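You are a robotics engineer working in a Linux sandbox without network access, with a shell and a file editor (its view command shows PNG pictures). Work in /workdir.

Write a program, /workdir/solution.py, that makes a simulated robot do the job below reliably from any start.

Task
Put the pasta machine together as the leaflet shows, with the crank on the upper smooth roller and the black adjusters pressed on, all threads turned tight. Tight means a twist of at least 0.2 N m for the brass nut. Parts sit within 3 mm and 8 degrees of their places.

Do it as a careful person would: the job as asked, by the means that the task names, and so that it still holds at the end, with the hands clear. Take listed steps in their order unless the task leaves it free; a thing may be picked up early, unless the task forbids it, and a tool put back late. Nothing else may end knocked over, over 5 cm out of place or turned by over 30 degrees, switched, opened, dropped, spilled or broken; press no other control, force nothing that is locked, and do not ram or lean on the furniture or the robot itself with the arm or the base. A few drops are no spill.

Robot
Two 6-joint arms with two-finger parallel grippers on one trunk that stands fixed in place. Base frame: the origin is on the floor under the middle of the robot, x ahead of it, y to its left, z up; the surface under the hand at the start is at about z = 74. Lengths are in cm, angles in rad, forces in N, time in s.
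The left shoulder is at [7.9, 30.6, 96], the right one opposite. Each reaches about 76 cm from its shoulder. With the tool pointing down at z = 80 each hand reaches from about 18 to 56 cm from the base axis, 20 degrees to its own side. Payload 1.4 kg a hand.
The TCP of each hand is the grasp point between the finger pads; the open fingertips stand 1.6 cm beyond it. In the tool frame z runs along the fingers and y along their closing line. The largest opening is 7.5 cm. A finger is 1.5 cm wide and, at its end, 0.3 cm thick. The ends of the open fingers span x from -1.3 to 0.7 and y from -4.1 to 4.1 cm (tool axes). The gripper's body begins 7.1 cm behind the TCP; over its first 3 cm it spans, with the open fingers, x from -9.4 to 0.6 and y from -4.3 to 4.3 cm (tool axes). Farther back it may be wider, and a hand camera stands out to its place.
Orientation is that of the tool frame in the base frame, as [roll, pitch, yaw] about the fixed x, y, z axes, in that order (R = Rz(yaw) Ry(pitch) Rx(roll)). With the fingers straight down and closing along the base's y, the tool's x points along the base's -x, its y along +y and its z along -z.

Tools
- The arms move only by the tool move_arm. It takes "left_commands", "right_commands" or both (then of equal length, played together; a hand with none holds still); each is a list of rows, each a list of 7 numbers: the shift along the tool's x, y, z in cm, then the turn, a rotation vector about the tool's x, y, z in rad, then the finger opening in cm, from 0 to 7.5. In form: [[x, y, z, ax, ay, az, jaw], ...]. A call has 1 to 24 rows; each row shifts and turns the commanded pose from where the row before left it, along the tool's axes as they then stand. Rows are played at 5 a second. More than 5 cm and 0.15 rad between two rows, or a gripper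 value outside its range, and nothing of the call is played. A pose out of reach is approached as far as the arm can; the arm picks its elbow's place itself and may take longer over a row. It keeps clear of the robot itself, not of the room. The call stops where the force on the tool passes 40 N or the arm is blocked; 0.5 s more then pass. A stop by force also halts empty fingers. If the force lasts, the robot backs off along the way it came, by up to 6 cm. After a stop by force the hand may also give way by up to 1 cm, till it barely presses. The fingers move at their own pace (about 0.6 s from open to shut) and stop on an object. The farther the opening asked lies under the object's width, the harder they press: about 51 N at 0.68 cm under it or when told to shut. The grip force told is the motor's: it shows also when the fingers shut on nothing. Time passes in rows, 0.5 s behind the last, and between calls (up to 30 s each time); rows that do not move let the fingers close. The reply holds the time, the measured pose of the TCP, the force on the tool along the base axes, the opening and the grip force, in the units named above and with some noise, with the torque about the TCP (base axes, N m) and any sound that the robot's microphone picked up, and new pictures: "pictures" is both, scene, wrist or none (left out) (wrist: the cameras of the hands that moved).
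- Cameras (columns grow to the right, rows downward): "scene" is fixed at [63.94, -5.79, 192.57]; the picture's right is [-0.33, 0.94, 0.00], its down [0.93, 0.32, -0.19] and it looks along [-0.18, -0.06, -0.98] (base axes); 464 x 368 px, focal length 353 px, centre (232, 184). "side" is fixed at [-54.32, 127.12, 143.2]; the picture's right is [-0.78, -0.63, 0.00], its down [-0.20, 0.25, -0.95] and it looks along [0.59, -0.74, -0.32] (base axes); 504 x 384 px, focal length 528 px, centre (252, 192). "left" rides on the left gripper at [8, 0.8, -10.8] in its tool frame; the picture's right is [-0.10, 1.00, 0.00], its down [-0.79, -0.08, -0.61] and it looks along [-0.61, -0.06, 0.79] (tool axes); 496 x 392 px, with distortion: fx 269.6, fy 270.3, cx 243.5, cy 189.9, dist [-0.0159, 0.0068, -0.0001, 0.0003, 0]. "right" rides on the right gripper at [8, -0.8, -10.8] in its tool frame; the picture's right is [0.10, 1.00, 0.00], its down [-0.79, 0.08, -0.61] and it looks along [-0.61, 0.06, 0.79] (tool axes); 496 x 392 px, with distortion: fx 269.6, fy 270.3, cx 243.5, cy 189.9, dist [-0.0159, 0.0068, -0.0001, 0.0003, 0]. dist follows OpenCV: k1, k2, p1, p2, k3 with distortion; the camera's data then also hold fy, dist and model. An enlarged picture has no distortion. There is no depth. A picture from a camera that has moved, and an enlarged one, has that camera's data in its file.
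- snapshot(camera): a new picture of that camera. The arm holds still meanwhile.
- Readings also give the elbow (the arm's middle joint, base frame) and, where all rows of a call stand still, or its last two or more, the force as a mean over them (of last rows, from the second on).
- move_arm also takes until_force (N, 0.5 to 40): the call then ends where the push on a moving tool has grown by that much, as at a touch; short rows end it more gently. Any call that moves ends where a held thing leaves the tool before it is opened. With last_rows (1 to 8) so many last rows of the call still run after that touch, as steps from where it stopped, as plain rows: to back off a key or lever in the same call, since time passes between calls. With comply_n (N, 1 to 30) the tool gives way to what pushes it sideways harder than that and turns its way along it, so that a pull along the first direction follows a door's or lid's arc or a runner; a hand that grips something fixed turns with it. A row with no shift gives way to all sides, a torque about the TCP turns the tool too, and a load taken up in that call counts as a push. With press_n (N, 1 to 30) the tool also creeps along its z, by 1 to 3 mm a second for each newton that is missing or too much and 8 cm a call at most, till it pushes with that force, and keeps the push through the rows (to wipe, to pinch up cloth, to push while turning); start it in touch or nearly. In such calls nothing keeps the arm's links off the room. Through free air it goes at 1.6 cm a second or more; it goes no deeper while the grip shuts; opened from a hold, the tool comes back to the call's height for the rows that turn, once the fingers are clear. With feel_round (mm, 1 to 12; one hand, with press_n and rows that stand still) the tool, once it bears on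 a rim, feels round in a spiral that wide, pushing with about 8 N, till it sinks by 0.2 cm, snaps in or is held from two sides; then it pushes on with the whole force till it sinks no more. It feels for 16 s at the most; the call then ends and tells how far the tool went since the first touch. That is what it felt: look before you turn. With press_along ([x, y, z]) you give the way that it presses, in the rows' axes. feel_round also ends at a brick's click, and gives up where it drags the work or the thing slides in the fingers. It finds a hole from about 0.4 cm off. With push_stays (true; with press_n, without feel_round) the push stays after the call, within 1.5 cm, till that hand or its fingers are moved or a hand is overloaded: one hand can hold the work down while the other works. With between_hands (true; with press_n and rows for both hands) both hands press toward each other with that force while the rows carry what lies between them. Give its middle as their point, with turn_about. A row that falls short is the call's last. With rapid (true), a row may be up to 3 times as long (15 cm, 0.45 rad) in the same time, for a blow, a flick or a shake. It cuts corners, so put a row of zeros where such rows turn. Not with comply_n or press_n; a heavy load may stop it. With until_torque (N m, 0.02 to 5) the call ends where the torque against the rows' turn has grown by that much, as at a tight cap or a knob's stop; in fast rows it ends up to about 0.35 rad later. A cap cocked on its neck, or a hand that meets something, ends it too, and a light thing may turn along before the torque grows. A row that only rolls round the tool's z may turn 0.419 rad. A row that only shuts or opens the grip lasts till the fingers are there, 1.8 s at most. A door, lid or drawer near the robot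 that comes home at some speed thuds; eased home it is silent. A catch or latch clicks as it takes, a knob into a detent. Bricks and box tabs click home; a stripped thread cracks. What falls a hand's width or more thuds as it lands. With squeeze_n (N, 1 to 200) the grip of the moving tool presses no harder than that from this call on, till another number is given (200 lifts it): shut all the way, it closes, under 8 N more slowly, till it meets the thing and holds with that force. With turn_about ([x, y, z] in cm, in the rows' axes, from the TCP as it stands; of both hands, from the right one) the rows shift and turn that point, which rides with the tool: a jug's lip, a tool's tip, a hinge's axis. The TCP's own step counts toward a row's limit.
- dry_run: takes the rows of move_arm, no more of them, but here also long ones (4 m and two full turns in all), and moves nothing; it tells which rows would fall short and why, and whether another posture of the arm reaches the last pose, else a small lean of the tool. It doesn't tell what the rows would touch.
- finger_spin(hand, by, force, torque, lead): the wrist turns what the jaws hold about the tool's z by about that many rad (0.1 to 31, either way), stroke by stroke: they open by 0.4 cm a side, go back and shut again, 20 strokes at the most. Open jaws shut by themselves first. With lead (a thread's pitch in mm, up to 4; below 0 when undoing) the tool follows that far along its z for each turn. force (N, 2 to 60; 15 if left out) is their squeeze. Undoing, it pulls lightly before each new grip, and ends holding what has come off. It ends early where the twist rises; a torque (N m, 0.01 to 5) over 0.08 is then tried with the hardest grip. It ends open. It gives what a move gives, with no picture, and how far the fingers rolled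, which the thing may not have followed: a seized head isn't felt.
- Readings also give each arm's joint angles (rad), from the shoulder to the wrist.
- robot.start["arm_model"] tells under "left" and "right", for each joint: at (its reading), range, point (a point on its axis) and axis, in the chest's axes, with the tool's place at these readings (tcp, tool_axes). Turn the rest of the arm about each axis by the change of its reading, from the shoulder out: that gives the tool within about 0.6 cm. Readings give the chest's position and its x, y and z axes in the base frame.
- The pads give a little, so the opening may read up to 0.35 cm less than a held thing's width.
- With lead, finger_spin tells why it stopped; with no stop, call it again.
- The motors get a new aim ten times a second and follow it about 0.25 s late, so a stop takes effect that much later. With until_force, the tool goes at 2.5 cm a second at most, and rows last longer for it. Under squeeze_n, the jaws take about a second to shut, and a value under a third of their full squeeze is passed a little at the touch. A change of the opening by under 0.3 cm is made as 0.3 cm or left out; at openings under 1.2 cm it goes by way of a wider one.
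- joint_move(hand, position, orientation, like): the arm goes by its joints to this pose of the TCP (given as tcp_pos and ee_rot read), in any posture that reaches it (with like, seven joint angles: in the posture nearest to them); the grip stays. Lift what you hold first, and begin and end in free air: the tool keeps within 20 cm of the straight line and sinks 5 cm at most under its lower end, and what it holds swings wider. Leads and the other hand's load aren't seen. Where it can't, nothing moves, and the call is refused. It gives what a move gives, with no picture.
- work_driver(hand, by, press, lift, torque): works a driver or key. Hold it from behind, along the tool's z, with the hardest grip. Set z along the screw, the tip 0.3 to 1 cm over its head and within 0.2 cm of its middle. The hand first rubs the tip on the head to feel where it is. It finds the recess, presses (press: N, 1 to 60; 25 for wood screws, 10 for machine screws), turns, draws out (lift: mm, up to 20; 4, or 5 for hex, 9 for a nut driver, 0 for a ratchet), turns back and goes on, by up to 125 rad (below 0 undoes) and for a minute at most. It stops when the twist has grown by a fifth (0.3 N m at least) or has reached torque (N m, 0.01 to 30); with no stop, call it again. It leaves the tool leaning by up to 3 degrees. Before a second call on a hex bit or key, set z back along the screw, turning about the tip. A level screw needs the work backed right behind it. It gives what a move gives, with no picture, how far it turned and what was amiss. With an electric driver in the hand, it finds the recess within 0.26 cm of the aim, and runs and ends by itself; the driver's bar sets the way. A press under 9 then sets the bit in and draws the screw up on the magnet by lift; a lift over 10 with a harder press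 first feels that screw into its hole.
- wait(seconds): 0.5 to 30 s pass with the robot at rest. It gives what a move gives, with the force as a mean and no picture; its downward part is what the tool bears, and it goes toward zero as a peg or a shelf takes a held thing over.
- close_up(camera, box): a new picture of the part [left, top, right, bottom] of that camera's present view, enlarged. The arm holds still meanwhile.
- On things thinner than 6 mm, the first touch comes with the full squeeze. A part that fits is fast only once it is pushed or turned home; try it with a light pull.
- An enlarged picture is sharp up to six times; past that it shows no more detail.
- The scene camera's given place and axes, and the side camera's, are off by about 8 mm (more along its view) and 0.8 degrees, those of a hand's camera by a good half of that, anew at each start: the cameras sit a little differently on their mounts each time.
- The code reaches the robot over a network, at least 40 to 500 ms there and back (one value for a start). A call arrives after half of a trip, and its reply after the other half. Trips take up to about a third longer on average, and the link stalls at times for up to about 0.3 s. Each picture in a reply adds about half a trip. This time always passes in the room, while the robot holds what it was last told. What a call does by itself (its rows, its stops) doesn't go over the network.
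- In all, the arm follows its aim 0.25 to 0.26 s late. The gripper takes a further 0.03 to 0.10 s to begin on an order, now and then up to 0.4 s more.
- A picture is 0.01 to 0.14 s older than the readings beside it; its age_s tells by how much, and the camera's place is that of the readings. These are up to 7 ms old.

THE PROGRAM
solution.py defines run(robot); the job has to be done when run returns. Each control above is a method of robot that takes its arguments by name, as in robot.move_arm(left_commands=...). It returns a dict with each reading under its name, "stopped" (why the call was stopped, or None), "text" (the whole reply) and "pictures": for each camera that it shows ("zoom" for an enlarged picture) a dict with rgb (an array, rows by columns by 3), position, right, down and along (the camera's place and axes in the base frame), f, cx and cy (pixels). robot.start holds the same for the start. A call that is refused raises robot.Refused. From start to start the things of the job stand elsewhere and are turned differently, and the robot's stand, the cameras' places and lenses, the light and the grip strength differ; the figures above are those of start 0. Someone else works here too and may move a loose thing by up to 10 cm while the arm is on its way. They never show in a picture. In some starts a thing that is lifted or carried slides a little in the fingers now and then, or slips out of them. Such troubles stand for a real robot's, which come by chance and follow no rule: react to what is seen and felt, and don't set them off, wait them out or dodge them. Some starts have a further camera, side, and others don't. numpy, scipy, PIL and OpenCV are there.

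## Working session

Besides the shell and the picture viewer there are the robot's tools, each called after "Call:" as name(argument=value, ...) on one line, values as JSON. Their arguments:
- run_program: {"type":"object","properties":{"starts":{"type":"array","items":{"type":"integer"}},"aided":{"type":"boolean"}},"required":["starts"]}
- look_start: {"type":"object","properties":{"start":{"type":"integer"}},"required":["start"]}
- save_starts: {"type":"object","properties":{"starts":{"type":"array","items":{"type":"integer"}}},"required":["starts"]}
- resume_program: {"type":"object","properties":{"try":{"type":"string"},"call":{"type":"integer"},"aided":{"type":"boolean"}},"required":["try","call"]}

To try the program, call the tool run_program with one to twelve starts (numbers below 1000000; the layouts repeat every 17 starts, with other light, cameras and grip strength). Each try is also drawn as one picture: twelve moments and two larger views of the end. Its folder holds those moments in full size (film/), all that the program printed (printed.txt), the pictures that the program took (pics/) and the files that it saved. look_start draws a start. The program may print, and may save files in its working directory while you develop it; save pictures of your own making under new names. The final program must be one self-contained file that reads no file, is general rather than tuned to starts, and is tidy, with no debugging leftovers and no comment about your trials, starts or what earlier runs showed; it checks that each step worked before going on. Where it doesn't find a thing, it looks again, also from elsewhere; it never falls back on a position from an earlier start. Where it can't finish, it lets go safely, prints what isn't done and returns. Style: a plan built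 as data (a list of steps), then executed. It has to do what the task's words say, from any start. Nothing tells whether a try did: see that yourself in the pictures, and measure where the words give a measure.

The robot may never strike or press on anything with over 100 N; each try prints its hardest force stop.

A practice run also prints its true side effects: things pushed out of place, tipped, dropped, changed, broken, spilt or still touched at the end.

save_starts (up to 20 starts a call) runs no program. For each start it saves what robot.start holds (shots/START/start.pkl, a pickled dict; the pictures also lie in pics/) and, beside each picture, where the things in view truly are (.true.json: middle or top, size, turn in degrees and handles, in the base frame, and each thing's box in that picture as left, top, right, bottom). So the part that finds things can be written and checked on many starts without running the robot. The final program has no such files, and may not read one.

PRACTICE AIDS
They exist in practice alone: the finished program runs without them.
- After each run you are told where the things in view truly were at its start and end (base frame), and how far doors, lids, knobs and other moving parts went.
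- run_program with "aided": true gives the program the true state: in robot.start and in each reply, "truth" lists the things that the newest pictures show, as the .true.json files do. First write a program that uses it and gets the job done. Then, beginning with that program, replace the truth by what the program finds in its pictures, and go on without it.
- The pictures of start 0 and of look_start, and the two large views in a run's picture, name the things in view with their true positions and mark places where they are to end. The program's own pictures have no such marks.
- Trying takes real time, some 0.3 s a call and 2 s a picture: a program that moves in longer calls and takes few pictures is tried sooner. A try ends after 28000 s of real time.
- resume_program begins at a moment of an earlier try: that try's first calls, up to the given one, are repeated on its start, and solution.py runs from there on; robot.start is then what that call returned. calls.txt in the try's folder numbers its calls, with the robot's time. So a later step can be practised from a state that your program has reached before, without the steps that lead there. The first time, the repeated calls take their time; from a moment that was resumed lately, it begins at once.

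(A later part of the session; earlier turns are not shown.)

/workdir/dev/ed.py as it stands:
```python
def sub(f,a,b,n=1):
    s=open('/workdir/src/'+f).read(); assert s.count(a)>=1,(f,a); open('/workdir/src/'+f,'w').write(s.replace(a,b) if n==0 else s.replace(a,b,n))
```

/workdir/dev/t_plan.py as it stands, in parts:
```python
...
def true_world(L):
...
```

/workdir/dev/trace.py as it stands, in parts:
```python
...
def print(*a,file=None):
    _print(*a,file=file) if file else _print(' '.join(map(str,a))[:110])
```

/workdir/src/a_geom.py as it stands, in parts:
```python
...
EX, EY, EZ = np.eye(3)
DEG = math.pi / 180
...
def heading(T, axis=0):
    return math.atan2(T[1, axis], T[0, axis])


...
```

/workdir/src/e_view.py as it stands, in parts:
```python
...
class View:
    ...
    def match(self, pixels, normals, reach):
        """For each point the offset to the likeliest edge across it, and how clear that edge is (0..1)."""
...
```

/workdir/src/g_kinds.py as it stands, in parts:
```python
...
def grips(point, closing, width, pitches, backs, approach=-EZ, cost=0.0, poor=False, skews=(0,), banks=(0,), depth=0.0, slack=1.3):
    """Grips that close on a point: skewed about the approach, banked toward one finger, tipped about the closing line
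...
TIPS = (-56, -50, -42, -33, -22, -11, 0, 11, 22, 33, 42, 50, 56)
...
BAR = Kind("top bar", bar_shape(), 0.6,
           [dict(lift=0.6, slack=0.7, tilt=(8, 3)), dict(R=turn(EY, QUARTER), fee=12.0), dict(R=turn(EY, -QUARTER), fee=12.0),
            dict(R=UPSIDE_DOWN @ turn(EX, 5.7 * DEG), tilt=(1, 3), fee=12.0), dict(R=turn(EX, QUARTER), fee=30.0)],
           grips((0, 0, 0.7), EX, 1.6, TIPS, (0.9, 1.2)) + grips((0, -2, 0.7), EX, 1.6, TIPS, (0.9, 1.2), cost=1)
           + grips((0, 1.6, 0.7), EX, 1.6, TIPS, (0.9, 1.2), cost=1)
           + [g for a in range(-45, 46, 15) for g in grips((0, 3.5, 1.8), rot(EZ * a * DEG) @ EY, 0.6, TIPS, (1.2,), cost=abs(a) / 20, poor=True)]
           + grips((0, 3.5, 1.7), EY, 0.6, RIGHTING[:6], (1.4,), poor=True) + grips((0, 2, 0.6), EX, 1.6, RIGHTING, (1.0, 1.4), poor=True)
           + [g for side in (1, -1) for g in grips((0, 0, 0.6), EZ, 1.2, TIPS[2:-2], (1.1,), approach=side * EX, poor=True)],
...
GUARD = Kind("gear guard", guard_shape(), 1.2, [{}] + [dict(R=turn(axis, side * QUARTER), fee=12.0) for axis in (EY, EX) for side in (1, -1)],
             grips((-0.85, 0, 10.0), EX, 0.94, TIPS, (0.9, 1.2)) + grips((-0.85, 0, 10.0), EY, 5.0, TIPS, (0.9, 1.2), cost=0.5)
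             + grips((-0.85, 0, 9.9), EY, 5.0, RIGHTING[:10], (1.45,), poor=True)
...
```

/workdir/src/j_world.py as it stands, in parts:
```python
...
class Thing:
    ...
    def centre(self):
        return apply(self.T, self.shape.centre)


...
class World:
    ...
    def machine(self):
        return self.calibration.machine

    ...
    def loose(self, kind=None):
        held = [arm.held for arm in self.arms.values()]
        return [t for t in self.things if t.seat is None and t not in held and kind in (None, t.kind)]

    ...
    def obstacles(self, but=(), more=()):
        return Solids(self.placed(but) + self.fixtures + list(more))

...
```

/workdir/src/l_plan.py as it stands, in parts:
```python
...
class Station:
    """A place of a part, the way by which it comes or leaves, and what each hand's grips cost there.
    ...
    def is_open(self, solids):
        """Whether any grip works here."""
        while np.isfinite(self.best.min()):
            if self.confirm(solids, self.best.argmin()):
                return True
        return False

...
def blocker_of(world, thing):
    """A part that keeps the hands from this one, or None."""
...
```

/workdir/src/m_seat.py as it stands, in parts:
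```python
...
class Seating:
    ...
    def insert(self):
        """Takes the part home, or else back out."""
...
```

```bash
cd /workdir; grep -n "STEP fit the gear guard" runs/047_start80/log.txt runs/047_start86/log.txt; awk '/STEP fit the gear guard/{f=1} f{print; n++} n>60{exit}' runs/047_start80/log.txt | cut -c1-200
```

```text
runs/047_start80/log.txt:664:c926 p221 t1707 STEP fit the gear guard
runs/047_start80/log.txt:972:c1198 p245 t2301 STEP fit the gear guard
runs/047_start86/log.txt:1018:c1219 p285 t2584 STEP fit the gear guard
runs/047_start86/log.txt:1241:c1405 p308 t3004 STEP fit the gear guard
c926 p221 t1707 STEP fit the gear guard
c929 p222 t1714 rivals [(np.float64(0.93), np.float64(1.0), 0.0, 0)]
c929 p222 t1714 thing gear guard score 0.93 [ 0.46  0.24 -0.1 ] turn 1.7 [74.22 33.04 79.3 ]
c929 p222 t1714 pick left gear guard off 0.55 1.7 room 2.87 margin 0.81
c937 p223 t1725 held gear guard support 0.97 seen 79 [ 0.01 -0.05 -0.11] [-1.18  0.91 -0.11] width 1.14
c940 p224 t1733 held gear guard support 0.93 seen 79 [ 0.05 -0.   -0.05] [0.1  0.4  0.25] width 1.14
c942 p224 t1738 put gear guard [ 0.24 -0.45  0.72]
c950 p225 t1753 rivals [(np.float64(0.6), np.float64(0.62), 0.0, 0)]
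c950 p225 t1753 thing gear guard score 0.71 [-0.32  0.2  -0.1 ] turn 1.5 [ 43.89 -28.66  79.42]
c950 p225 t1753 pick right gear guard off 0.49 1.5 room 2.95 margin 0.47
c956 p226 t1762 held gear guard support 0.76 seen 220 [-0.14  0.01  0.32] [ 0.46 -0.72 -1.2 ] width 1.14
c959 p227 t1768 sight right support 0.66 seen 92 strain 4.6 [-0.03  0.11  0.03] [ 0.19 -0.03  0.08]
c959 p227 t1768 sight right support 0.78 seen 91 strain 0.4 [-0.14  0.27  0.01] [ 0.07 -0.   -0.14]
c959 p227 t1768 held gear guard support 0.77 seen 202 [ 0.01 -0.05 -0.01] [-0.04 -0.13  0.43] width 1.14
c959 p227 t1768 approach room [0.91 2.95] [0.86 0.45] [-0.26 -0.08 12.04] [-0.19 -0.41 -0.24]
c960 p227 t1772   move [11.1  9.4] [0. 0. 0.] 0.0 -> [0.09 0.01 9.48] [-0.18  0.19 -0.12] [2.6, 0.8, 0.3]
c961 p227 t1774   move 5.976036723302505 [-0.3  0.   0. ] 0.0 -> [-0.32 -0.1   5.97] [0.11 0.08 0.01] [0.4, 1.1, -0.4]
c962 p227 t1776   move 2.4671097148236347 [-0.3  0.   0. ] 0.0 -> [0.06 0.23 2.4 ] [ 0.17 -0.16  0.06] [-0.3, -0.4, -0.1]
c963 p227 t1777   move 1.3199999999999998 [-0.3  0.   0. ] 0.0 -> [-0.32 -0.1   1.38] [ 0.13 -0.04 -0.03] [0.8, 0.2, 0.2]
c964 p227 t1780   move [ 0.92 -0.78] [0. 0. 0.] 0.0 -> [ 0.1  -0.22  0.38] [-0.63 -0.25 -0.21] [1.1, -0.7, 7.1]
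c965 p228 t1780 sight right support 0.80 seen 452 strain 1.9 [0.05 0.06 0.04] [ 0.11 -0.05 -0.03]
c965 p228 t1780 held gear guard support 0.68 seen 200 [ 0.09  0.02 -0.06] [-0.18 -0.24  0.38] width 1.14
c965 p228 t1780 held gear guard support 0.70 seen 200 [ 0.09  0.01 -0.04] [-0.15  0.54  0.89] width 1.14
c965 p228 t1780   in touch [ 0.13 -0.04  0.62] [-0.12 -0.74 -1.03]
c966 p228 t1782   move 1.37 [0. 0. 0.] -0.0 -> [0.04 0.07 1.35] [0.2  0.06 0.05] [0.4, -0.2, -2.6]
c967 p228 t1785   move [ 0.92 -0.78] [0. 0. 0.] -0.0 -> [-0.08 -0.35  0.45] [-0.47 -0.11 -0.03] [0.9, -0.1, 7.6]
c968 p229 t1785 sight right support 0.79 seen 471 strain 4.3 [0.01 0.05 0.03] [ 0.1  -0.04  0.02]
c968 p229 t1785 held gear guard support 0.60 seen 209 [ 0.09 -0.    0.03] [ 0.09 -1.1  -0.86] width 1.14
c968 p229 t1785 held gear guard support 0.70 seen 198 [ 0.06  0.13 -0.1 ] [-0.58  0.88 -0.54] width 1.14
c968 p229 t1785   in touch [ 0.08 -0.16  0.69] [ 0.39 -0.49  0.7 ]
c969 p229 t1787   move 1.37 [0. 0. 0.] 0.0 -> [ 0.25 -0.05  1.66] [ 0.15 -0.39 -0.06] [-0.3, 0.0, -1.6]
c970 p229 t1790   move [ 0.92 -0.78] [0. 0. 0.] 0.0 -> [ 0.14 -0.24  0.63] [-0.43  0.04  0.88] [0.2, -0.6, 8.6]
c971 p230 t1790 sight right support 0.79 seen 447 strain 0.7 [ 0.02 -0.    0.01] [ 0.02 -0.03 -0.04]
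c971 p230 t1790 held gear guard support 0.68 seen 196 [ 0.04  0.07 -0.1 ] [-0.36  0.57  0.24] width 1.14
c971 p230 t1790 held gear guard support 0.71 seen 195 [ 0.1   0.1  -0.12] [-0.59  0.86  0.21] width 1.14
c971 p230 t1790   in touch [ 0.24 -0.12  0.69] [ 0.42 -0.6   0.89]
c972 p230 t1793   move 1.37 [0.04 0.07 0.  ] 0.0 -> [0.14 0.15 1.52] [ 0.32 -0.04 -0.01] [0.8, -0.3, -1.8]
c973 p230 t1796   move [ 0.92 -0.78] [0.04 0.07 0.  ] 0.0 -> [ 0.27 -0.37  0.65] [-0.9  -0.21  0.82] [-1.1, -0.6, 14.0]
c974 p231 t1796 sight right support 0.80 seen 437 strain 1.1 [ 0.01 -0.02  0.  ] [-0.02  0.   -0.04]
c974 p231 t1796 held gear guard support 0.65 seen 195 [ 0.03  0.06 -0.05] [-0.34  0.55  0.23] width 1.14
c974 p231 t1796 held gear guard support 0.69 seen 196 [ 0.09  0.13 -0.1 ] [-0.76  0.83  0.36] width 1.14
c974 p231 t1796   in touch [ 0.39 -0.27  0.67] [-0.07 -1.04  0.77]
c975 p231 t1798   move 1.37 [-0.1  -0.02  0.  ] -0.0 -> [ 0.08 -0.08  1.49] [ 0.08 -0.29 -0.14] [0.0, -0.1, -2.0]
c976 p231 t1801   move [ 0.92 -0.78] [-0.1  -0.02  0.  ] -0.0 -> [ 0.32 -0.83  0.57] [-1.37 -0.57  0.06] [-2.0, 0.2, 9.4]
c977 p231 t1806   move 11.8 [ 0.32 -0.83  0.  ] 0.0 -> [ 0.21 -0.81 11.89] [ 0.26  0.   -0.01] [-2.3, -2.6, -2.6]
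c978 p231 t1808   move 12.39061247118369 [-0.28  0.53  0.  ] -0.0 -> [-0.21  0.59 12.24] [ 0.4  -0.1  -0.04] [1.6, 2.5, 0.2]
c979 p231 t1810   move 11.5 [-0.3  0.   0. ] 0.0 -> [-0.65 -0.06 11.4 ] [ 0.11  0.47 -0.1 ] [-0.9, 0.0, 0.9]
c980 p231 t1812   move [11.1  9.4] [-0.28  0.53  0.  ] -0.0 -> [-0.01  0.77  9.32] [ 0.24 -0.1   0.14] [-0.1, -0.5, -0.8]
c981 p231 t1814   move 9.818390296025148 [ 0.11 -0.09  0.  ] 0.0 -> [-0.12 -0.07 10.06] [-0.03  0.29  0.23] [-1.4, -2.5, -1.7]
c982 p231 t1816   move 6.562286755608815 [-0.3  0.   0. ] 0.0 -> [-0.31  0.25  6.38] [ 0.4  -0.09  0.16] [-0.9, 0.0, 0.8]
c983 p231 t1818   move 2.884839002347621 [-0.3  0.   0. ] 0.0 -> [-0.5  -0.04  2.67] [-0.06  0.09 -0.26] [0.9, 0.4, -0.9]
c984 p231 t1820   move 1.3199999999999998 [-0.3  0.   0. ] 0.0 -> [-0.25  0.08  1.41] [-0.07  0.09  0.37] [-0.2, -1.0, 2.0]
c985 p231 t1823   move [ 0.92 -0.78] [ 0.11 -0.09  0.  ] 0.0 -> [ 0.3  -1.02  0.78] [-2.09 -0.12 -0.24] [0.7, -2.6, 7.8]
c986 p231 t1828   move 11.8 [ 0.3  -1.02  0.  ] 0.0 -> [ 0.25 -1.05 11.96] [ 0.11 -0.2  -0.03] [-2.1, -2.2, -2.6]
c987 p231 t1830   move 12.456951074584778 [-0.4  1.   0. ] 0.0 -> [-0.43  1.02 12.43] [-0.21  0.18  0.13] [2.2, 2.1, -0.1]
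c988 p231 t1833   move [11.1  9.4] [-0.4  1.   0. ] 0.0 -> [-0.45  0.97  9.32] [ 0.01  0.04 -0.58] [-1.2, -0.2, 0.6]
c989 p232 t1833 sight right support 0.72 seen 129 strain 1.8 [0.   0.05 0.02] [ 0.11 -0.03  0.02]
c989 p232 t1833 sight right support 0.82 seen 127 strain 0.1 [-0.11  0.12  0.01] [ 0.05 -0.01 -0.18]
c989 p232 t1833 held gear guard support 0.63 seen 195 [0.04 0.05 0.  ] [-0.29  0.42  0.03] width 1.14
c989 p232 t1833 held gear guard support 0.63 seen 195 [0.04 0.06 0.  ] [-0.36  0.44  0.02] width 1.14
c989 p232 t1833   in touch [-0.35  1.02  9.29] [ 0.45 -0.32 -0.45]
```

```bash
cd /workdir; cat > dev/t_final.py <<'E'
import sys,glob,re
kind=sys.argv[1]
for run in sorted(sum((glob.glob('../runs/'+a+'*') for a in sys.argv[2:]),[])):
    goal=''; last=None; n=0; first=None
    for l in open(run+'/log.txt'):
        w=l.split()
        if len(w)<4 or not re.match(r'c\d',w[0]): continue
        if w[3]=='STEP': goal=' '.join(w[4:]); n=0; first=None
        if kind in goal.split(' at ')[0] and goal.startswith('fit'):
            if w[3]=='pick': hand=w[4]
            if w[3]=='move':
                last=l.split('->')[1].strip(); n+=w[4].startswith('[')
            if w[3]=='measure' and last: print(run[-11:],hand[0],n,last,'|',' '.join(w[5:])[-42:]); last=None
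E
cd dev; python3 t_final.py guard 04; awk '/STEP fit the gear guard/{f++} f==2{print; n++} n>22{exit}' ../runs/047_start80/log.txt | cut -c1-200
```

```text
c1198 p245 t2301 STEP fit the gear guard
c1199 p246 t2301 held gear guard support 0.79 seen 188 [-0.01 -0.01  0.45] [2.38 4.77 0.33] width 1.12
c1202 p247 t2306 held gear guard support 0.86 seen 187 [-0.01 -0.03  0.02] [-0.1   0.35  0.16] width 1.12
c1204 p247 t2310 put gear guard [-0.53  0.17 -0.07]
c1209 p248 t2316 rivals [(np.float64(0.74), np.float64(0.68), 0.0, 0)]
c1209 p248 t2316 thing gear guard score 0.85 [-0.15 -0.28  0.01] turn 1.0 [ 43.38 -28.66  79.38]
c1209 p248 t2316 pick right gear guard off 0.25 1.0 room 2.95 margin 0.83
c1216 p249 t2326 held gear guard support 0.86 seen 200 [-0.05 -0.11  0.22] [ 0.29 -1.44  0.07] width 1.14
c1218 p250 t2329 sight right support 0.82 seen 102 strain 0.2 [-0.    0.01  0.  ] [ 0.04 -0.    0.01]
c1218 p250 t2329 held gear guard support 0.80 seen 200 [-0.01  0.02  0.01] [ 0.15 -0.03 -0.04] width 1.14
c1218 p250 t2329 approach room [0.77 2.95] [0.85 0.44] [-0.04 -0.13 12.15] [-0.1  -0.01  0.24]
c1219 p250 t2331   move 11.5 [-0.3  0.   0. ] 0.0 -> [-0.27  0.06 11.44] [-0.04  0.06 -0.  ] [2.5, 1.7, 0.0]
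c1220 p250 t2333   move [11.1  9.4] [0. 0. 0.] 0.0 -> [0.12 0.04 9.52] [-0.12 -0.19 -0.17] [1.6, 2.1, 0.3]
c1221 p250 t2335   move 6.022708784389222 [-0.3  0.   0. ] 0.0 -> [-0.5   0.27  5.88] [ 0.25  0.04 -0.14] [0.0, 1.5, 0.6]
c1222 p250 t2337   move 2.376909249728727 [-0.3  0.   0. ] 0.0 -> [-0.21 -0.03  2.76] [-0.34 -0.43  0.05] [-0.2, -0.3, 0.7]
c1223 p250 t2339   move 1.3199999999999998 [-0.3  0.   0. ] 0.0 -> [-0.43 -0.05  1.67] [-0.42 -0.11  0.01] [-0.7, 0.9, -0.7]
c1224 p250 t2341   move [ 0.92 -0.78] [0. 0. 0.] 0.0 -> [ 0.14 -0.14  0.59] [-0.41 -0.5  -0.23] [1.3, -1.7, 7.8]
c1225 p251 t2341 sight right support 0.79 seen 459 strain 0.9 [0.   0.03 0.01] [ 0.09 -0.01 -0.  ]
c1225 p251 t2341 held gear guard support 0.79 seen 201 [0.08 0.01 0.  ] [ 0.02  0.53 -0.12] width 1.14
c1225 p251 t2341 held gear guard support 0.79 seen 201 [0.08 0.   0.01] [ 0.06  0.54 -0.08] width 1.14
c1225 p251 t2341   in touch [ 0.15 -0.05  0.58] [ 0.12 -0.44 -0.18]
c1226 p251 t2344   move 1.37 [0. 0. 0.] -0.0 -> [-0.34  0.27  1.23] [0.43 0.29 0.11] [-0.2, 0.1, -2.7]
c1227 p251 t2346   move [ 0.92 -0.78] [0. 0. 0.] -0.0 -> [ 0.13 -0.32 -0.08] [-0.66 -0.22 -0.28] [-0.7, 0.0, 4.4]Traceback (most recent call last):
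  File "/workdir/dev/t_final.py", line 5, in <module>
    for l in open(run+'/log.txt'):
             ~~~~^^^^^^^^^^^^^^^^
FileNotFoundError: [Errno 2] No such file or directory: '../runs/040_start48/log.txt'
```

```bash
cd /workdir/dev; python3 t_final.py guard 041 042 043 044 045 046 047 2>&1 | cut -c1-170; python3 t_final.py frame 043 044 046 047 2>&1 | cut -c1-170
```

```text
041_start53 l 5 [0.11 0.06 0.  ] [-0.08 -0.09  0.12] [1.7, -0.6, 11.5] | seen 307 [-0. 0.03 0.09] [-0.23 0.6 -0.2 ]
041_start55 l 4 [ 0.12  0.09 -0.04] [ 0.28 -0.39  0.07] [-2.0, 2.2, 11.8] | en 251 [-0. -0.01 -0.02] [-0.2 0.19 -0.26]
041_start56 l 2 [0.18 0.28 0.07] [ 0.81 -0.41 -0.16] [-0.6, 1.3, 9.3] | seen 260 [ 0. -0. -0.02] [-0.25 0.28 0.09]
043_start58 l 2 [ 0.43  0.09 -0.18] [ 0.16 -0.92 -0.14] [-1.4, 4.7, 8.3] | en 260 [ 0.01 0. -0.07] [-0.36 0.94 -0.03]
044_start66 l 2 [ 0.09 -0.14 -0.21] [ 0.14 -0.72  0.17] [1.6, 2.1, 12.0] |  227 [-0. -0.01 -0.23] [ 0.88 -0.41 -0.36]
044_start69 l 3 [ 0.07  0.26 -0.12] [ 0.37 -0.27  0.07] [-2.7, 0.9, 11.6] | en 254 [ 0.01 0. -0.01] [-0.45 0.04 -0.07]
046_start79 r 2 [ 0.11 -0.17 -0.25] [-0.17 -0.02  0.11] [-0.6, -1.1, 9.6] | een 220 [ 0. -0. -0.07] [ 0.06 0.45 -0.08]
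047_start80 r 3 [ 0.11 -0.35 -0.1 ] [-0.75 -0.25 -0.17] [-2.0, -0.6, 7.6] | seen 263 [0.01 0.01 0.03] [0.25 0.07 0.11]
047_start86 l 4 [ 0.01  0.21 -0.07] [ 0.32 -0.22  0.13] [-2.5, 1.0, 11.4] | een 236 [ 0. 0.01 -0.05] [-0.37 0.17 0.04]
043_start58 l 5 [ 0.24  0.22 -0.17] [ 0.48 -0.35 -0.06] [-1.3, 1.6, 9.8] | n 289 [ 0.01 0.01 -0.13] [-0.41 0.21 0.17]
043_start58 r 2 [ 0.    0.26 -0.24] [0.56 0.08 0.16] [-2.3, -1.1, 9.7] | n 254 [-0.01 0. -0.09] [-0.33 -0.19 -0.01]
043_start59 l 3 [ 0.08  0.14 -0.2 ] [ 0.57 -0.25 -0.19] [-1.3, -0.3, 11.4] | en 259 [-0.01 0. -0.13] [ 0.01 0.12 -0.38]
043_start60 l 4 [-0.01  0.21 -0.23] [0.23 0.06 0.14] [-1.4, -0.2, 10.7] | n 286 [-0.01 0. -0.07] [ 0.03 -0.15 -0.25]
043_start60 r 3 [-0.05  0.35 -0.26] [ 0.67  0.33 -0.1 ] [-3.3, -1.3, 7.7] | en 249 [-0.01 -0. -0.16] [-0.15 0.24 0.11]
043_start61 l 5 [ 0.06  0.31 -0.14] [ 0.61 -0.29  0.12] [-0.3, 1.4, 11.4] | en 292 [ 0.02 0. -0.1 ] [-0.18 0.26 -0.19]
043_start61 r 3 [-0.21  0.36 -0.09] [0.76 0.42 0.  ] [-4.7, -2.5, 5.4] | een 251 [-0. 0. -0.05] [-0.42 -0.79 -0.09]
043_start62 r 3 [-0.01 -0.19 -0.21] [-0.15 -0.1  -0.12] [-2.3, 0.1, 10.3] | n 255 [-0. -0.01 -0.14] [ 0.22 -0.31 0.02]
044_start64 r 2 [ 0.05  0.34 -0.17] [ 0.68  0.09 -0.17] [-5.6, -0.6, 10.9] |  seen 232 [ 0. 0. -0.15] [-0.04 -0.3 0.09]
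044_start64 r 4 [-0.04  0.4  -0.14] [ 0.64 -0.04  0.11] [-2.6, -0.7, 5.8] |  seen 88 [ 0.01 0. -0.13] [0.14 0.14 0.94]
044_start65 r 2 [-0.12  0.33 -0.09] [ 0.44 -0.08 -0.01] [-3.6, -1.4, 8.3] | en 197 [ 0.01 0. -0.1 ] [-0.18 -0.42 0.17]
044_start65 r 3 [-0.11  0.58  0.24] [ 0.96  0.08 -0.23] [-6.9, -5.6, 5.7] | en 163 [-0.03 -0. 0.24] [-0.2 -1.14 -0.1 ]
044_start66 r 2 [-0.07  0.26 -0.16] [0.57 0.11 0.07] [-4.3, -0.1, 11.5] | een 238 [ 0. 0. -0.04] [-0.39 -0.01 -0.21]
044_start66 r 3 [-0.14  0.28  0.26] [ 0.93  0.14 -0.11] [-4.3, -1.7, 10.2] | en 165 [-0.01 -0. 0.05] [-0.31 -0.7 -0.31]
044_start67 r 11 [ 0.02  0.1  -0.33] [ 0.61 -0.48  1.35] [-8.1, -6.3, 8.3] | 1 seen 134 [ 0.01 0. -0.25] [0. 0.27 1.05]
044_start68 r 2 [ 0.    0.16 -0.25] [ 0.32  0.09 -0.29] [-2.1, -1.2, 10.8] |  seen 254 [ 0. 0. -0.13] [-0.19 -0.3 0.42]
044_start68 r 2 [-0.13  0.14 -0.04] [ 0.48  0.31 -0.14] [-1.5, -0.3, 9.9] | en 253 [ 0.03 0. -0.01] [-0.15 0.53 -0.09]
044_start69 r 2 [-0.12  0.32 -0.22] [ 0.78  0.36 -0.01] [-7.7, -3.7, 6.9] | en 241 [-0.01 0. -0.07] [-0.24 -0.33 0.41]
044_start69 r 2 [-0.1   0.46  0.01] [ 0.97  0.16 -0.31] [-4.6, -1.8, 5.9] | en 150 [-0.02 0. 0.05] [-0.21 -0.53 -0.74]
046_start76 r 3 [-0.04  0.21 -0.23] [ 0.36  0.18 -0.01] [-1.5, -1.9, 10.0] | en 252 [-0.01 0. -0.14] [-0.36 -0.15 0.1 ]
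046_start77 r 2 [-0.03  0.43 -0.07] [ 1.01  0.15 -0.2 ] [-6.1, -3.3, 6.5] | en 196 [ 0.01 0. -0.11] [-0.31 -0.41 0.37]
046_start77 r 21 [-0.24  0.7   0.3 ] [ 1.14  0.38 -0.34] [-6.6, -4.2, 10.3] | n 82 [-0.01 -0. -0.01] [ 0.08 -0.77 -0.91]
046_start78 r 2 [-0.14  0.11 -0.18] [0.19 0.29 0.09] [-1.7, -0.4, 8.4] | een 185 [-0.01 0. -0.03] [-0.38 -1. -0.13]
046_start78 r 8 [-0.24  0.43  0.27] [ 2.03 -0.31 -0.11] [-4.3, 0.9, 10.3] | .80 seen 94 [0. 0. 0.02] [ 0.07 -0.3 0.07]
046_start79 r 6 [-0.06 -0.31 -0.02] [-0.65 -0.72 -0.67] [-6.2, -7.0, 6.9] | en 165 [-0.01 -0. 0.03] [ 0.01 -0.66 0.4 ]
046_start79 r 2 [-0.01 -0.17 -0.29] [-0.39 -0.11  0.21] [-7.0, -5.1, 6.6] | n 245 [-0.02 -0. -0.18] [ 0.01 -0.91 0.92]
046_start81 r 2 [-0.22  0.37 -0.24] [0.89 0.13 0.45] [-8.1, -3.4, 8.3] | en 183 [-0.01 0. -0.15] [ 0.1 -0.39 -0.48]
046_start81 r 32 [-0.06 -0.16  0.24] [ 0.87 -0.81  1.77] [-3.5, -6.8, 5.7] | 6 seen 86 [0.03 0. 0.06] [-0.12 1.11 2.5 ]
046_start82 r 2 [-0.16  0.21 -0.06] [0.49 0.22 0.14] [-2.9, -0.2, 12.1] |  seen 258 [ 0. 0. -0.1] [-0.03 -0.56 0.2 ]
046_start82 r 4 [-0.49  0.27  0.2 ] [0.81 0.08 0.32] [-7.0, -7.5, 7.5] | n 152 [-0.03 -0. 0.03] [ 0.05 -2.05 -0.66]
047_start80 r 36 [ 0.01  0.1  -0.06] [0.19 0.72 0.68] [1.6, -0.1, 11.9] | 157 [-0.03 -0.01 -0.14] [ 0.13 -0.14 0.23]
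047_start80 r 2 [-0.03 -0.02 -0.26] [-0.28 -0.13  0.07] [-3.5, -1.0, 6.7] | n 249 [-0. -0.01 -0.18] [ 0.38 0.26 -0.33]
047_start83 r 2 [-0.04  0.11 -0.2 ] [ 0.19 -0.01  0.1 ] [-2.6, -1.4, 10.3] | en 198 [ 0.01 0. -0.08] [ 0.02 -0.33 0.55]
047_start83 r 2 [-0.16  0.21  0.07] [0.47 0.48 0.03] [-3.2, -1.5, 9.0] | 76 seen 92 [ 0. -0. 0.02] [0.05 0.23 0.4 ]
047_start84 r 2 [-0.21  0.64 -0.12] [ 1.11  0.33 -0.41] [-10.1, -6.8, 11.6] | n 164 [-0.02 -0. -0.12] [ 0.25 -0.01 0.2 ]
047_start84 r 3 [-0.19  0.3  -0.05] [ 0.87  0.22 -0.22] [-5.2, -2.3, 5.8] | een 166 [-0.01 0. 0.01] [-0.25 0.26 -0.41]
047_start85 r 3 [-0.14  0.24 -0.24] [ 0.52  0.14 -0.11] [-3.0, -0.9, 10.5] | seen 192 [ 0.01 0. -0.16] [ 0. -0.25 0.24]
047_start86 r 2 [ 0.07  0.29 -0.24] [ 0.31 -0.19 -0.03] [-1.7, -0.8, 9.1] | een 261 [ 0. 0. -0.05] [-0.49 -0.07 -0.03]
047_start86 r 4 [-0.06  0.44  0.1 ] [ 0.87 -0.01 -0.2 ] [-0.9, -1.3, 8.1] | n 162 [-0.01 -0. 0.35] [-0.38 -0.01 -0.33]
047_start86 r 4 [0.03 0.23 0.17] [ 1.18 -0.09 -0.05] [-3.8, -1.6, 7.7] | een 164 [-0.01 0. 0.1 ] [-0.24 -0.32 1.16]
047_start87 r 2 [-0.09  0.35 -0.23] [0.72 0.45 0.01] [-2.6, 0.2, 9.4] | en 253 [-0.02 0. -0.1 ] [-0.25 -0.54 0.13]
047_start87 r 4 [-0.02  0.32  0.18] [ 1.15 -0.47 -0.03] [-6.3, -4.4, 4.7] | een 127 [ 0.01 0. -0.08] [-0.31 0.38 0.08]
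```

```bash
cd /workdir; grep -n "def sight_held" -A22 src/j_world.py; awk '/STEP fit the gear guard/{f++} f==1' runs/047_start80/log.txt | grep -E "held|in touch" | cut -c1-150 | awk 'NR>16' | head -60
```

```text
342:    def sight_held(self, arm, view, poses, cov, pivot):
343-        """Fits the held thing into its hand's picture, starting from likely poses; gives the best fit."""
344-        shape = arm.held.shape
345-        part = view.crop(apply(poses[0], shape.centre), 1.6 * shape.radius + 1.5, 45.0)
346-        others = [(hand_shape(arm.width), arm.tool)] + self.built()
347-        best = max((locate(part, shape, T, cov, pivot, others) for T in poses), key=lambda body: body.support)
348-        trace("held", arm.held.kind.name, "support %.2f seen %d" % (best.support, best.seen), arm.tool[:3, :3].T @ best.where.offset[:3], arm.tool[:3, :3].T @ best.where.offset[3:] / DEG, "width", arm.width)
349-        snap("held", part, [best] + [Body(s, T, matched=False) for s, T in others])
350-        return best
351-
352-
353-LANDMARKS = (BASE.shape, FRAME.shape, BAR.shape)
354-
355-
356-def leaflet_at(outline):
357-    """The leaflet as a board that leans back from the near edge of its outline on the table's plane."""
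358-    sides = [(a, b) for a, b in zip(outline, np.roll(outline, -1, 0)) if abs(b[1] - a[1]) > 2 * abs(b[0] - a[0])]
359-    weigh = lambda side: abs(side[1][1] - side[0][1]) * (max(side[0][0], side[1][0]) < outline[:, 0].min() + 10)
360-    a, b = sorted(max(sides, key=weigh), key=lambda p: p[1]) if sides else (outline[0], outline[0] + EY)
361-    T = pose(a, rot(EZ * math.atan2(a[0] - b[0], b[1] - a[1])))
362-    local = apply(inv(T), outline)
363-    near = local[local[:, 0] < 2.5]
364-    board = Shape().block((0, 6), (near[:, 1].min() - 1, near[:, 1].max() + 1), (-3, 32)).finish()
c989 p232 t1833 held gear guard support 0.63 seen 195 [0.04 0.05 0.  ] [-0.29  0.42  0.03] width 1.14
c989 p232 t1833 held gear guard support 0.63 seen 195 [0.04 0.06 0.  ] [-0.36  0.44  0.02] width 1.14
c989 p232 t1833   in touch [-0.35  1.02  9.29] [ 0.45 -0.32 -0.45]
c994 p233 t1842 held gear guard support 0.64 seen 195 [0.03 0.01 0.01] [-0.08  0.14  0.01] width 1.12
c994 p233 t1842 held gear guard support 0.64 seen 195 [0.03 0.01 0.01] [-0.08  0.16 -0.01] width 1.12
c994 p233 t1842   in touch [-0.19  0.82  9.2 ] [ 0.48 -0.01 -0.08]
c1004 p234 t1861 held gear guard support 0.64 seen 194 [ 0.03  0.04 -0.06] [-0.17  0.16  0.02] width 1.14
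c1004 p234 t1861 held gear guard support 0.63 seen 196 [-0.01 -0.04 -0.03] [ 0.11  0.13 -0.58] width 1.14
c1004 p234 t1861   in touch [ 0.47 -0.56  0.65] [-1.18 -0.63  0.42]
c1018 p235 t1892 held gear guard support 0.59 seen 197 [ 0.   -0.02  0.02] [0.13 0.03 0.09] width 1.14
c1018 p235 t1892 held gear guard support 0.60 seen 201 [ 0.02 -0.03 -0.02] [ 0.51  0.01 -1.23] width 1.14
c1018 p235 t1892   in touch [ 0.14 -1.18  1.18] [-2.41  0.39  0.72]
c1022 p236 t1903 held gear guard support 0.59 seen 196 [ 0.01 -0.02 -0.09] [ 0.14 -0.12 -0.29] width 1.12
c1022 p236 t1903 held gear guard support 0.60 seen 197 [ 0.03 -0.01 -0.09] [ 0.11  0.01 -0.24] width 1.12
c1022 p236 t1903   in touch [-0.53  1.4   9.34] [0.35 0.43 0.12]
c1046 p237 t1954 held gear guard support 0.58 seen 195 [ 0.02 -0.04 -0.04] [ 0.13  0.03 -0.15] width 1.12
c1046 p237 t1954 held gear guard support 0.60 seen 197 [ 0.04 -0.01 -0.04] [-0.02  0.14  0.01] width 1.12
c1046 p237 t1954   in touch [ 0.1  -1.02  1.34] [-2.19 -0.17 -0.34]
c1060 p238 t1984 held gear guard support 0.60 seen 196 [ 0.02  0.01 -0.05] [0.05 0.   0.18] width 1.12
c1060 p238 t1984 held gear guard support 0.60 seen 196 [ 0.05  0.06 -0.09] [-0.21  0.16  0.37] width 1.12
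c1060 p238 t1984   in touch [ 0.51 -0.47  0.68] [-0.26 -0.92  0.36]
c1077 p239 t2023 held gear guard support 0.70 seen 198 [-0.01  0.06 -0.04] [-0.28  0.22  0.34] width 1.14
c1077 p239 t2023 held gear guard support 0.70 seen 197 [ 0.01  0.1  -0.09] [-0.46  0.37  0.48] width 1.14
c1077 p239 t2023   in touch [ 0.74 -0.95  0.69] [-0.52 -1.23 -0.4 ]
c1113 p240 t2108 held gear guard support 0.72 seen 193 [ 0.02  0.02 -0.2 ] [-0.56  0.08  1.16] width 1.14
c1113 p240 t2108 held gear guard support 0.58 seen 203 [ 0.01 -0.08  0.03] [-0.34  0.51 -0.08] width 1.14
c1113 p240 t2108   in touch [ 0.64 -1.08  1.08] [-2.67 -1.4  -0.97]
c1143 p241 t2177 held gear guard support 0.66 seen 192 [-0.01 -0.02 -0.05] [ 0.01 -0.35 -0.09] width 1.12
c1143 p241 t2177 held gear guard support 0.67 seen 192 [ 0.01 -0.03 -0.02] [ 0.09 -0.22 -0.01] width 1.12
c1143 p241 t2177   in touch [ 0.3  -1.    1.39] [-3.4   0.11 -0.5 ]
c1147 p242 t2188 held gear guard support 0.61 seen 192 [-0.02 -0.05  0.06] [ 0.24 -0.08 -0.13] width 1.12
c1147 p242 t2188 held gear guard support 0.61 seen 194 [ 0.   -0.04  0.07] [ 0.1  -0.4  -0.46] width 1.12
c1147 p242 t2188   in touch [-0.02  1.22  9.53] [-0.04  0.43  0.22]
c1169 p243 t2238 held gear guard support 0.60 seen 200 [-0.01  0.03  0.01] [ 0.22  0.34 -1.26] width 1.12
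c1169 p243 t2238 held gear guard support 0.60 seen 200 [-0.02  0.05  0.02] [ 0.08  0.31 -1.18] width 1.12
c1169 p243 t2238   in touch [-0.61  1.63  9.57] [0.59 0.75 1.15]
c1179 p244 t2258 held gear guard support 0.60 seen 193 [ 0.03 -0.02  0.04] [-0.22  0.22  1.39] width 1.12
c1179 p244 t2258 held gear guard support 0.57 seen 200 [ 0.05 -0.01  0.01] [ 0.03 -0.35 -0.53] width 1.12
c1179 p244 t2258   in touch [ 0.07 -1.01  1.31] [-3.7   0.26  0.13]
c1187 p245 t2277 held gear guard support 0.57 seen 207 [0.02 0.02 0.01] [-0.17  0.09 -0.27] width 1.12
c1187 p245 t2277 held gear guard support 0.57 seen 194 [ 0.01 -0.04 -0.01] [-0.07  0.15  1.38] width 1.12
c1187 p245 t2277   in touch [-0.65  0.72  9.25] [ 0.84 -0.14 -1.16]
```

```bash
cd /workdir; for r in runs/04[1-7]_*; do [ -f $r/log.txt ] && grep -E "held gear guard|approach room" $r/log.txt | grep -B1 "approach room" | grep "gear guard" | awk -v r=$r '{print r, $NF, $8}'; done; cat /tmp/pa.txt | tail -4
```

```text
runs/041_start53 4.91 0.83
runs/041_start53 4.91 0.88
runs/041_start55 4.91 0.92
runs/041_start55 1.13 0.81
runs/041_start55 1.13 0.80
runs/041_start56 1.15 0.79
runs/043_start58 4.91 0.95
runs/044_start66 4.91 0.89
runs/044_start69 1.13 0.80
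runs/044_start69 1.13 0.80
runs/044_start69 1.13 0.81
runs/046_start79 1.13 0.80
runs/047_start80 1.14 0.77
runs/047_start80 1.14 0.80
runs/047_start80 1.14 0.79
runs/047_start86 1.13 0.84
runs/047_start86 1.13 0.83
runs/047_start86 1.13 0.83
3 crR11~ blR0~ blL0~ berth[39.0, -3.0] | R33 R42 L22 L11 L34 L11 L11 R11 L11 L33 R22 R22 R0 nuR22~ nuR0 guL56~ guL11 adR29~ adL0 adR46~ adR0 R22 22s
4 crR11~ blL22~ berth[37.0, 6.0] | R33 R56 L11 L15 roL43~ roL0 roL28p~ roL22 L22 R0 L11 L22 R22 baR0p~ baR11 L0 R0 guL56~ guL22 adR12~ adL45~ adL0 adR32~ adR30~ adR0 R22 95s
5 crR0~ berth[39.0, -3.0] | R33 R33 L22 L15 roL10p~ roL11 L11 L33 R0 R11 L50 R22 baR0~ baR0 FAIL(no brass nut is in sight []) FAIL(no brass nut is in sight []) guL56~ guL22 adL44~ adL0 adR40p~ adR45~ adR0 R22 38s
6 crR0~ blR22~ blL0~ blL22~ berth[39.0, 3.0] | R42 R50 L15 L15 L0 L0 R42 L33 L22 L50 R33 baR50p~ baR11 nuR50~ nuL0 FAIL(no brass nut is in sight []) guL56~ guL11 adR29~ adL0 adR10~ adR45~ adR0 R22 38s
```

```bash
cd /workdir; cat src/k_motion.py
```

```text
# ---------------------------------------------------------------- moving about without touching anything

def clearance(world, arm, tools, opening, solids, carried=None):
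    """For each tool pose the least distance from arm, hand and carried points to table, things and the other arm."""
    tools = np.reshape(tools, (-1, 4, 4))
    centres, radii = arm.balls(tools, opening)
    own = np.inf
    if carried is not None:
        points = carried @ tools[:, :3, :3].transpose(0, 2, 1) + tools[:, None, :3, 3]
        own = np.linalg.norm(points[:, :, None] - centres[:, None, radii == LINK_RADIUS][:, :, :5], axis=3).min((1, 2)) - LINK_RADIUS - 1
        centres, radii = np.concatenate([centres, points], 1), np.concatenate([radii, np.full(len(carried), 0.3)])
    right, left = world.sides
    room = np.minimum.reduce([centres[..., 2] - world.level, centres[..., 1] - right, left - centres[..., 1]]) - radii
    small = radii < 2
    for chosen, within in ((small, 4.5), (~small, 8.0)):
        points = centres[:, chosen].reshape(-1, 3)
        distance = solids.distance(points, within).reshape(len(tools), -1) - radii[chosen]
        room[:, chosen] = np.minimum(room[:, chosen], distance)
    return np.minimum(room.min(1), own)


def arm_room(arm, tools):
    other = arm.partner
    mine, radii = arm.balls(tools, arm.width)
    theirs, sizes = other.balls(other.tool, other.width)
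    a, b = radii > 1.1, sizes > 1.1
    apart = np.linalg.norm(mine[:, a, None] - theirs[0, b], axis=3) - radii[a, None] - sizes[b]
    return apart.min((1, 2))


def joint_path(arm, corners, pace=1.0):
    """Joint angles row by row along straight pieces, gentle at both ends."""
    dense = np.vstack([np.linspace(a, b, 12, endpoint=False) for a, b in zip(corners, corners[1:])] + [corners[-1]])
    poses = [arm.kin.forward(q) for q in dense]
    rows = np.cumsum([0] + [max(d / 3.6, a / 0.125, 1e-9) for d, a in map(gap, poses, poses[1:])]) / pace
    ease = np.array([0.25, 0.85])
    marks = np.concatenate([ease, np.linspace(0.85, rows[-1] - 0.85, math.ceil(rows[-1] - 1.7) + 1)[1:-1], rows[-1] - ease[::-1], rows[-1:]]) \
        if rows[-1] > 2.2 else rows[-1] * np.array([0.15, 0.5, 0.85, 1])
    return np.stack([np.interp(marks, rows, column) for column in dense.T], 1)


def route(world, arm, goal, opening, inland=None):
    """Corners in joint space of a way to the goal that keeps clear of everything, or None.

    With inland, a held part stays that far inside the table's edge, or as far as it is at the ends of the way."""
    start, end = arm.q, arm.kin.solve(goal)[0][0]
    solids = world.obstacles()
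    carried = apply(arm.grasp, arm.held.shape.outline) if arm.held else None
    room = lambda tools: np.minimum(clearance(world, arm, tools, opening, solids, carried), arm_room(arm, tools) - 2)
    ends = np.array([arm.tool, goal])
    slack = room(ends) - 0.25
    depth = lambda tools: world.inland((tools @ arm.grasp @ pose(arm.held.shape.centre))[:, :3, 3]).min()
    inland = inland and min(inland, depth(ends) - 1.5)

    def drawn_off(q, back, height):
        T = arm.kin.forward(q) @ shift(z=-back)
        straight, margin, _ = arm.kin.solve(np.array([moved(T, (0, 0, height)), T]))
        if margin[0] > 0.03 or margin[1] < 0:
            return np.clip(straight[0], *arm.kin.limits.T)
        return straight[1] - np.eye(6)[1] * height / max(30.0, np.linalg.norm(T[:2, 3] - arm.kin.root[:2]))

    def is_clear(a, b):
        count = 2 + int(np.abs(b - a) @ (50, 50, 40, 25, 20, 10) / 2.0)
        tools = np.array([arm.kin.forward(q) for q in np.linspace(a, b, min(count, 45))])
        away = np.linalg.norm(tools[:, None, :3, 3] - ends[:, :3, 3], axis=2)
        return (inland is None or depth(tools) > inland) and (room(tools) >= np.minimum(2.0, (slack + 0.08 * away).min(1))).all()

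    def ways_out(q):
        """Lists of corners that lead from an end of the way into open air, each with its length."""
        ways = []
        for back in (0, 3, 7):
            way = [q, drawn_off(q, back, 0)][:1 + bool(back)]
            if len(way) == 1 or is_clear(*way):
                ways.append((1.5 * back, way))
                for height in (4, 8, 13, 19, 26):
                    way = way + [drawn_off(q, back, height)]
                    if not is_clear(*way[-2:]):
                        break
                    ways.append((1.5 * back + height, way))
        return ways

    if is_clear(start, end):
        return [start, end]
    pairs = sorted(itertools.product(ways_out(start), ways_out(end)), key=lambda pair: pair[0][0] + pair[1][0])
    for (_, out), (_, back) in pairs[1:25] + pairs[25::5]:
        if is_clear(out[-1], back[-1]):
            return out + back[::-1]
    middle = arm.kin.solve(tool_pose(arm.kin.root + ((36, 0, 6) if inland else (26, 0, 8)), 0, 0.3))[0][0]
    halves = []
    for q in (start, end):
        via = np.concatenate([q[:1], middle[1:]])
        halves.append(next((way + [via] for _, way in sorted(ways_out(q), key=lambda item: item[0]) if is_clear(way[-1], via)), None))
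    return halves[0] + halves[1][::-1] if all(halves) and is_clear(halves[0][-1], halves[1][-1]) else None


def travel(world, arm, goal, opening=None, rest=1):
    """Takes the hand to a pose through free air; the other arm makes way if it has to."""
    opening = arm.jaw if opening is None else opening
    wide = arm.width if arm.held else max(opening, arm.width)
    steady(world, arm)
    find_way = lambda: arm.held and route(world, arm, goal, wide, 9.0) or route(world, arm, goal, wide)
    corners = find_way() if arm_room(arm, goal)[0] > 4 or is_parked(arm.partner) else None
    if corners is None and not is_parked(arm.partner):
        park(world, arm.partner)
        corners = find_way()
    if corners is None:
        world.letdowns.append((arm, goal))
    arm.jaw = float(min(opening, WIDEST))
    go_along(world, arm, corners, rest)


class NoWay(Trouble):
    """No route keeps clear of everything."""


def go_along(world, arm, corners, rest=1):
    if corners is None:
        raise NoWay(f"the {arm.hand} arm finds no free way")
    arrived = arm.follow(joint_path(arm, corners), rest=rest)
    check_hold(world, arm)
    if not arrived:
        raise Trouble(f"the {arm.hand} arm was stopped on its way")
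    steady(world, arm)


def steady(world, arm):
    """Gives an arm whose commanded pose is in doubt a known one, if it has room for that."""
    carried = apply(arm.grasp, arm.held.shape.outline) if arm.held else None
    if (arm.adrift or arm.calls > 16) and clearance(world, arm, arm.tool, arm.width, world.obstacles(), carried)[0] > 1.2:
        arm.anchor()
        check_hold(world, arm)


def parking_poses(arm):
    """Poses with the hand drawn in high beside its shoulder."""
    outward = -arm.kin.side
    places = ((0.2, 18), (0.7, 18), (-0.5, 18), (-1.0, 16), (-1.45, 15))
    return [tool_pose(arm.kin.root + (radius * math.cos(a), outward * radius * math.sin(a), 4), outward * a, 0.1) for a, radius in places]


def is_parked(arm):
    return gap(arm.tool, parking_poses(arm)[0])[0] < 3


def park(world, arm):
    if not is_parked(arm):
        steady(world, arm)
        go_along(world, arm, route(world, arm, parking_poses(arm)[0], arm.width))


def clear_the_view(world, unseen):
    """Parks both arms where they hide least from the scene camera, above all of what is unseen; gives what they hide."""
    view = world.expected_view()
    weight = (world.work_area(view) & ~world.work_area(view, 22)) * (1 + 20 * unseen)
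    for arm in world.arms.values():
        poses = parking_poses(arm)
        hidden = [(world.arm_mask(view, [(arm, T)]) * weight).sum() + 30 * k for k, T in enumerate(poses)]
        travel(world, arm, poses[np.argmin(hidden + 1e9 * (arm_room(arm, np.array(poses)) < 8))])
    return world.arm_mask(view, [(arm, arm.tool) for arm in world.arms.values()])


def viewing_poses(world, arm, target, count, near=20, far=36):
    """Random tool poses, well clear of everything, from which the hand's camera sees the target."""
    random = np.random.default_rng(int(arm.reply["time"]))
    sight, tools = arm.mount[:3, :3] @ unit((0, -0.3, 1)), []
    towards = math.atan2(*(target - arm.kin.root)[1::-1])
    for _ in range(count):
        R = tool_pose((0, 0, 0), towards + random.uniform(-1.7, 1.7), random.uniform(-0.7, 0.9), random.uniform(-0.7, 0.7))[:3, :3]
        if (R @ sight)[2] < -0.5:
            tools.append(pose(target - random.uniform(near, far) * R @ sight - R @ arm.mount[:3, 3], R))
    tools = np.array(tools)
    q, margin, _ = arm.kin.solve(tools)
    tools = tools[(margin > 0.15) & (np.abs(q[:, 4] - QUARTER) < 1.0) & (tools[:, 2, 3] > world.level + 14)]
    return tools[np.minimum(clearance(world, arm, tools, arm.width, world.obstacles()), arm_room(arm, tools) - 3) > 2.9] if len(tools) else tools


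def look_at_machine(world, arm):
    """Places the machine by a picture of a hand's camera, or else of the scene's."""
    border = 1.0 + 3 * world.calibration.doubt(arm) if arm else 8.0
    return world.sight_machine(arm, world.close_up(arm, apply(world.machine, BASE.shape.corners), border))


def confirm_machine(world, arm):
    if not look_at_machine(world, arm):
        raise Trouble("the machine is not where it was")


def look_from_elsewhere(world, arm, points, but=()):
    """Takes the hand to a nearby pose from which its camera has a free view of some points from another side; gives the points in view."""
    target, solids = points.mean(0), world.obstacles(but)
    tools = next((found for far in (26, 45) if len(found := viewing_poses(world, arm, target, 400, 16, far))), None)
    if tools is None:
        raise Trouble(f"the {arm.hand} hand finds no place to look from")
    eyes = (tools @ arm.mount)[:, :3, 3]
    sides = np.array([unit(eye - target) @ unit(arm.camera[:3, 3] - target) for eye in eyes])
    hidden = np.array([solids.hidden(eye, points) for eye in eyes])
    costs = np.abs(arm.kin.solve(tools)[0] - arm.q).max(1) + 3 * (sides > 0.9) - (eyes[:, 2] - target[2]) / 20 + 6 * hidden.mean(1)
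    travel(world, arm, tools[costs.argmin()], rest=2)
    return ~hidden[costs.argmin()]


def calibrate(world, arm, looks):
    """Looks at the machine from the poses that tell most about the arm's errors."""
    calibration = world.calibration
    park(world, arm.partner)
    tools = list(viewing_poses(world, arm, apply(world.machine, (-1.8, 0, 3)), 500))
    good = 0
    for _ in range(2 * looks):
        def worth(T):
            q = arm.kin.solve(T)[0][0]
            rows = calibration.hand_rows(arm.hand, arm.kin, q, arm.kin.holding_torque(q), T @ arm.mount)
            return np.linalg.slogdet(calibration.expect(rows) + spread(0.05, 0.1))[1] - 0.5 * np.abs(q - arm.q).max()
        if good == looks or not tools:
            break
        travel(world, arm, tools.pop(int(np.argmax([worth(T) for T in tools]))), rest=2)
        good += look_at_machine(world, arm)
    if good < looks - 1:
        raise Trouble(f"the {arm.hand} hand's camera does not make out the machine")
```

```bash
cd /workdir/dev; pkill -f t_plan.py; python3 - <<'E'
from ed import sub
sub('g_kinds.py','''grips((-0.85, 0, 10.0), EX, 0.94, TIPS, (0.9, 1.2)) + grips((-0.85, 0, 10.0), EY, 5.0, TIPS, (0.9, 1.2), cost=0.5)''',
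'''grips((-0.85, 0, 10.0), EY, 5.0, TIPS, (0.9, 1.2)) + grips((-0.85, 0, 10.0), EX, 0.94, TIPS, (0.9, 1.2), cost=8)''')
E
cat > /tmp/tb.py <<'E'
import sys; sys.path.insert(0,'/workdir/dev')
from t_plan import *
for dx in (0,1.0,1.8,2.5):
    os.environ['DX']=str(dx); w=true_world(1)
    for t in w.loose(BAR):
        s=Station(w,t,t.T); n=np.isfinite(s.costs).sum(axis=(1,2))
        print(dx,t.centre.round(1),'head',round(heading(t.T)/DEG),n,s.is_open(w.obstacles([t])), np.isfinite(s.costs).sum(axis=(1,2)), 'blocker',getattr(blocker_of(w,t),'kind',None))
print([(t.kind.name,t.centre[:2].round().tolist()) for t in w.loose() if np.linalg.norm(t.centre[:2]-(66,-6))<18], w.machine[:3,3])
E
python3 /tmp/tb.py
```

```text
0 [ 34.2 -12.9  76.3] head -110 [ 76 174] True [ 72 168] blocker <lib.Kind object at 0x7fd590c44650>
0 [65.7 -6.5 75.1] head -80 [0 3] True [0 2] blocker <lib.Kind object at 0x7fd590bc82d0>
1.0 [ 35.2 -12.9  76.3] head -110 [ 74 170] True [ 70 164] blocker <lib.Kind object at 0x7fd590c44650>
1.0 [66.7 -6.5 75.1] head -80 [0 1] True [0 1] blocker <lib.Kind object at 0x7fd590bc82d0>
1.8 [ 36.  -12.9  76.3] head -110 [ 72 168] True [ 68 161] blocker <lib.Kind object at 0x7fd590c44650>
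1.8 [67.5 -6.5 75.1] head -80 [0 0] False [0 0] blocker None
2.5 [ 36.7 -12.9  76.3] head -110 [ 67 162] True [ 63 155] blocker <lib.Kind object at 0x7fd590c44650>
2.5 [68.2 -6.5 75.1] head -80 [0 0] False [0 0] blocker None
[('side frame', [57.0, -21.0]), ('side frame', [57.0, -14.0]), ('top bar', [68.0, -6.0])] [61.782 12.222 74.   ]
```

```bash
cd /workdir/dev; python3 - <<'E'
from ed import sub
sub('g_kinds.py','''           + grips((0, 1.6, 0.7), EX, 1.6, TIPS, (0.9, 1.2), cost=1)
''','''           + grips((0, 1.6, 0.7), EX, 1.6, TIPS, (0.9, 1.2), cost=1)
           + [g for y in (-5.8, 5.8) for g in grips((0, y, 0.8), EX, 1.6, (-56, -45, 45, 56), (1.3,), cost=2, poor=True, skews=(-20, 0, 20), depth=1.5)]
''')
E
cat > /tmp/tb.py <<'E'
import sys; sys.path.insert(0,'/workdir/dev')
from t_plan import *
for L in range(17):
    out=[]
    for dx in (1.5,3.0,4.5):
        os.environ['DX']=str(dx); w=true_world(L)
        for t in w.loose():
            if t.kind.grips and t.centre[0]>58:
                s=Station(w,t,t.T)
                if not s.is_open(w.obstacles([t]+[o for o in w.loose() if o.kind.grips])): out.append('%.1f:%s%s'%(dx,t.kind.name,t.centre[:2].round().astype(int).tolist()))
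    print(L,out,flush=True)
E
python3 /tmp/tb.py
```

```text
0 []
1 []
2 []
3 ['4.5:adjuster[71, -34]']
4 []
5 []
6 []
7 []
8 []
9 ['4.5:gear guard[68, 3]']
10 []
11 []
12 []
13 ['3.0:slide block[76, -5]', '4.5:slide block[75, 5]', '4.5:slide block[78, -5]']
14 ['3.0:slide block[80, 29]', '3.0:smooth roller[71, 43]', '4.5:slide block[82, 29]', '4.5:smooth roller[73, 43]']
15 []
16 ['1.5:gear guard[72, 8]', '3.0:gear guard[74, 8]', '4.5:gear guard[76, 8]']
```

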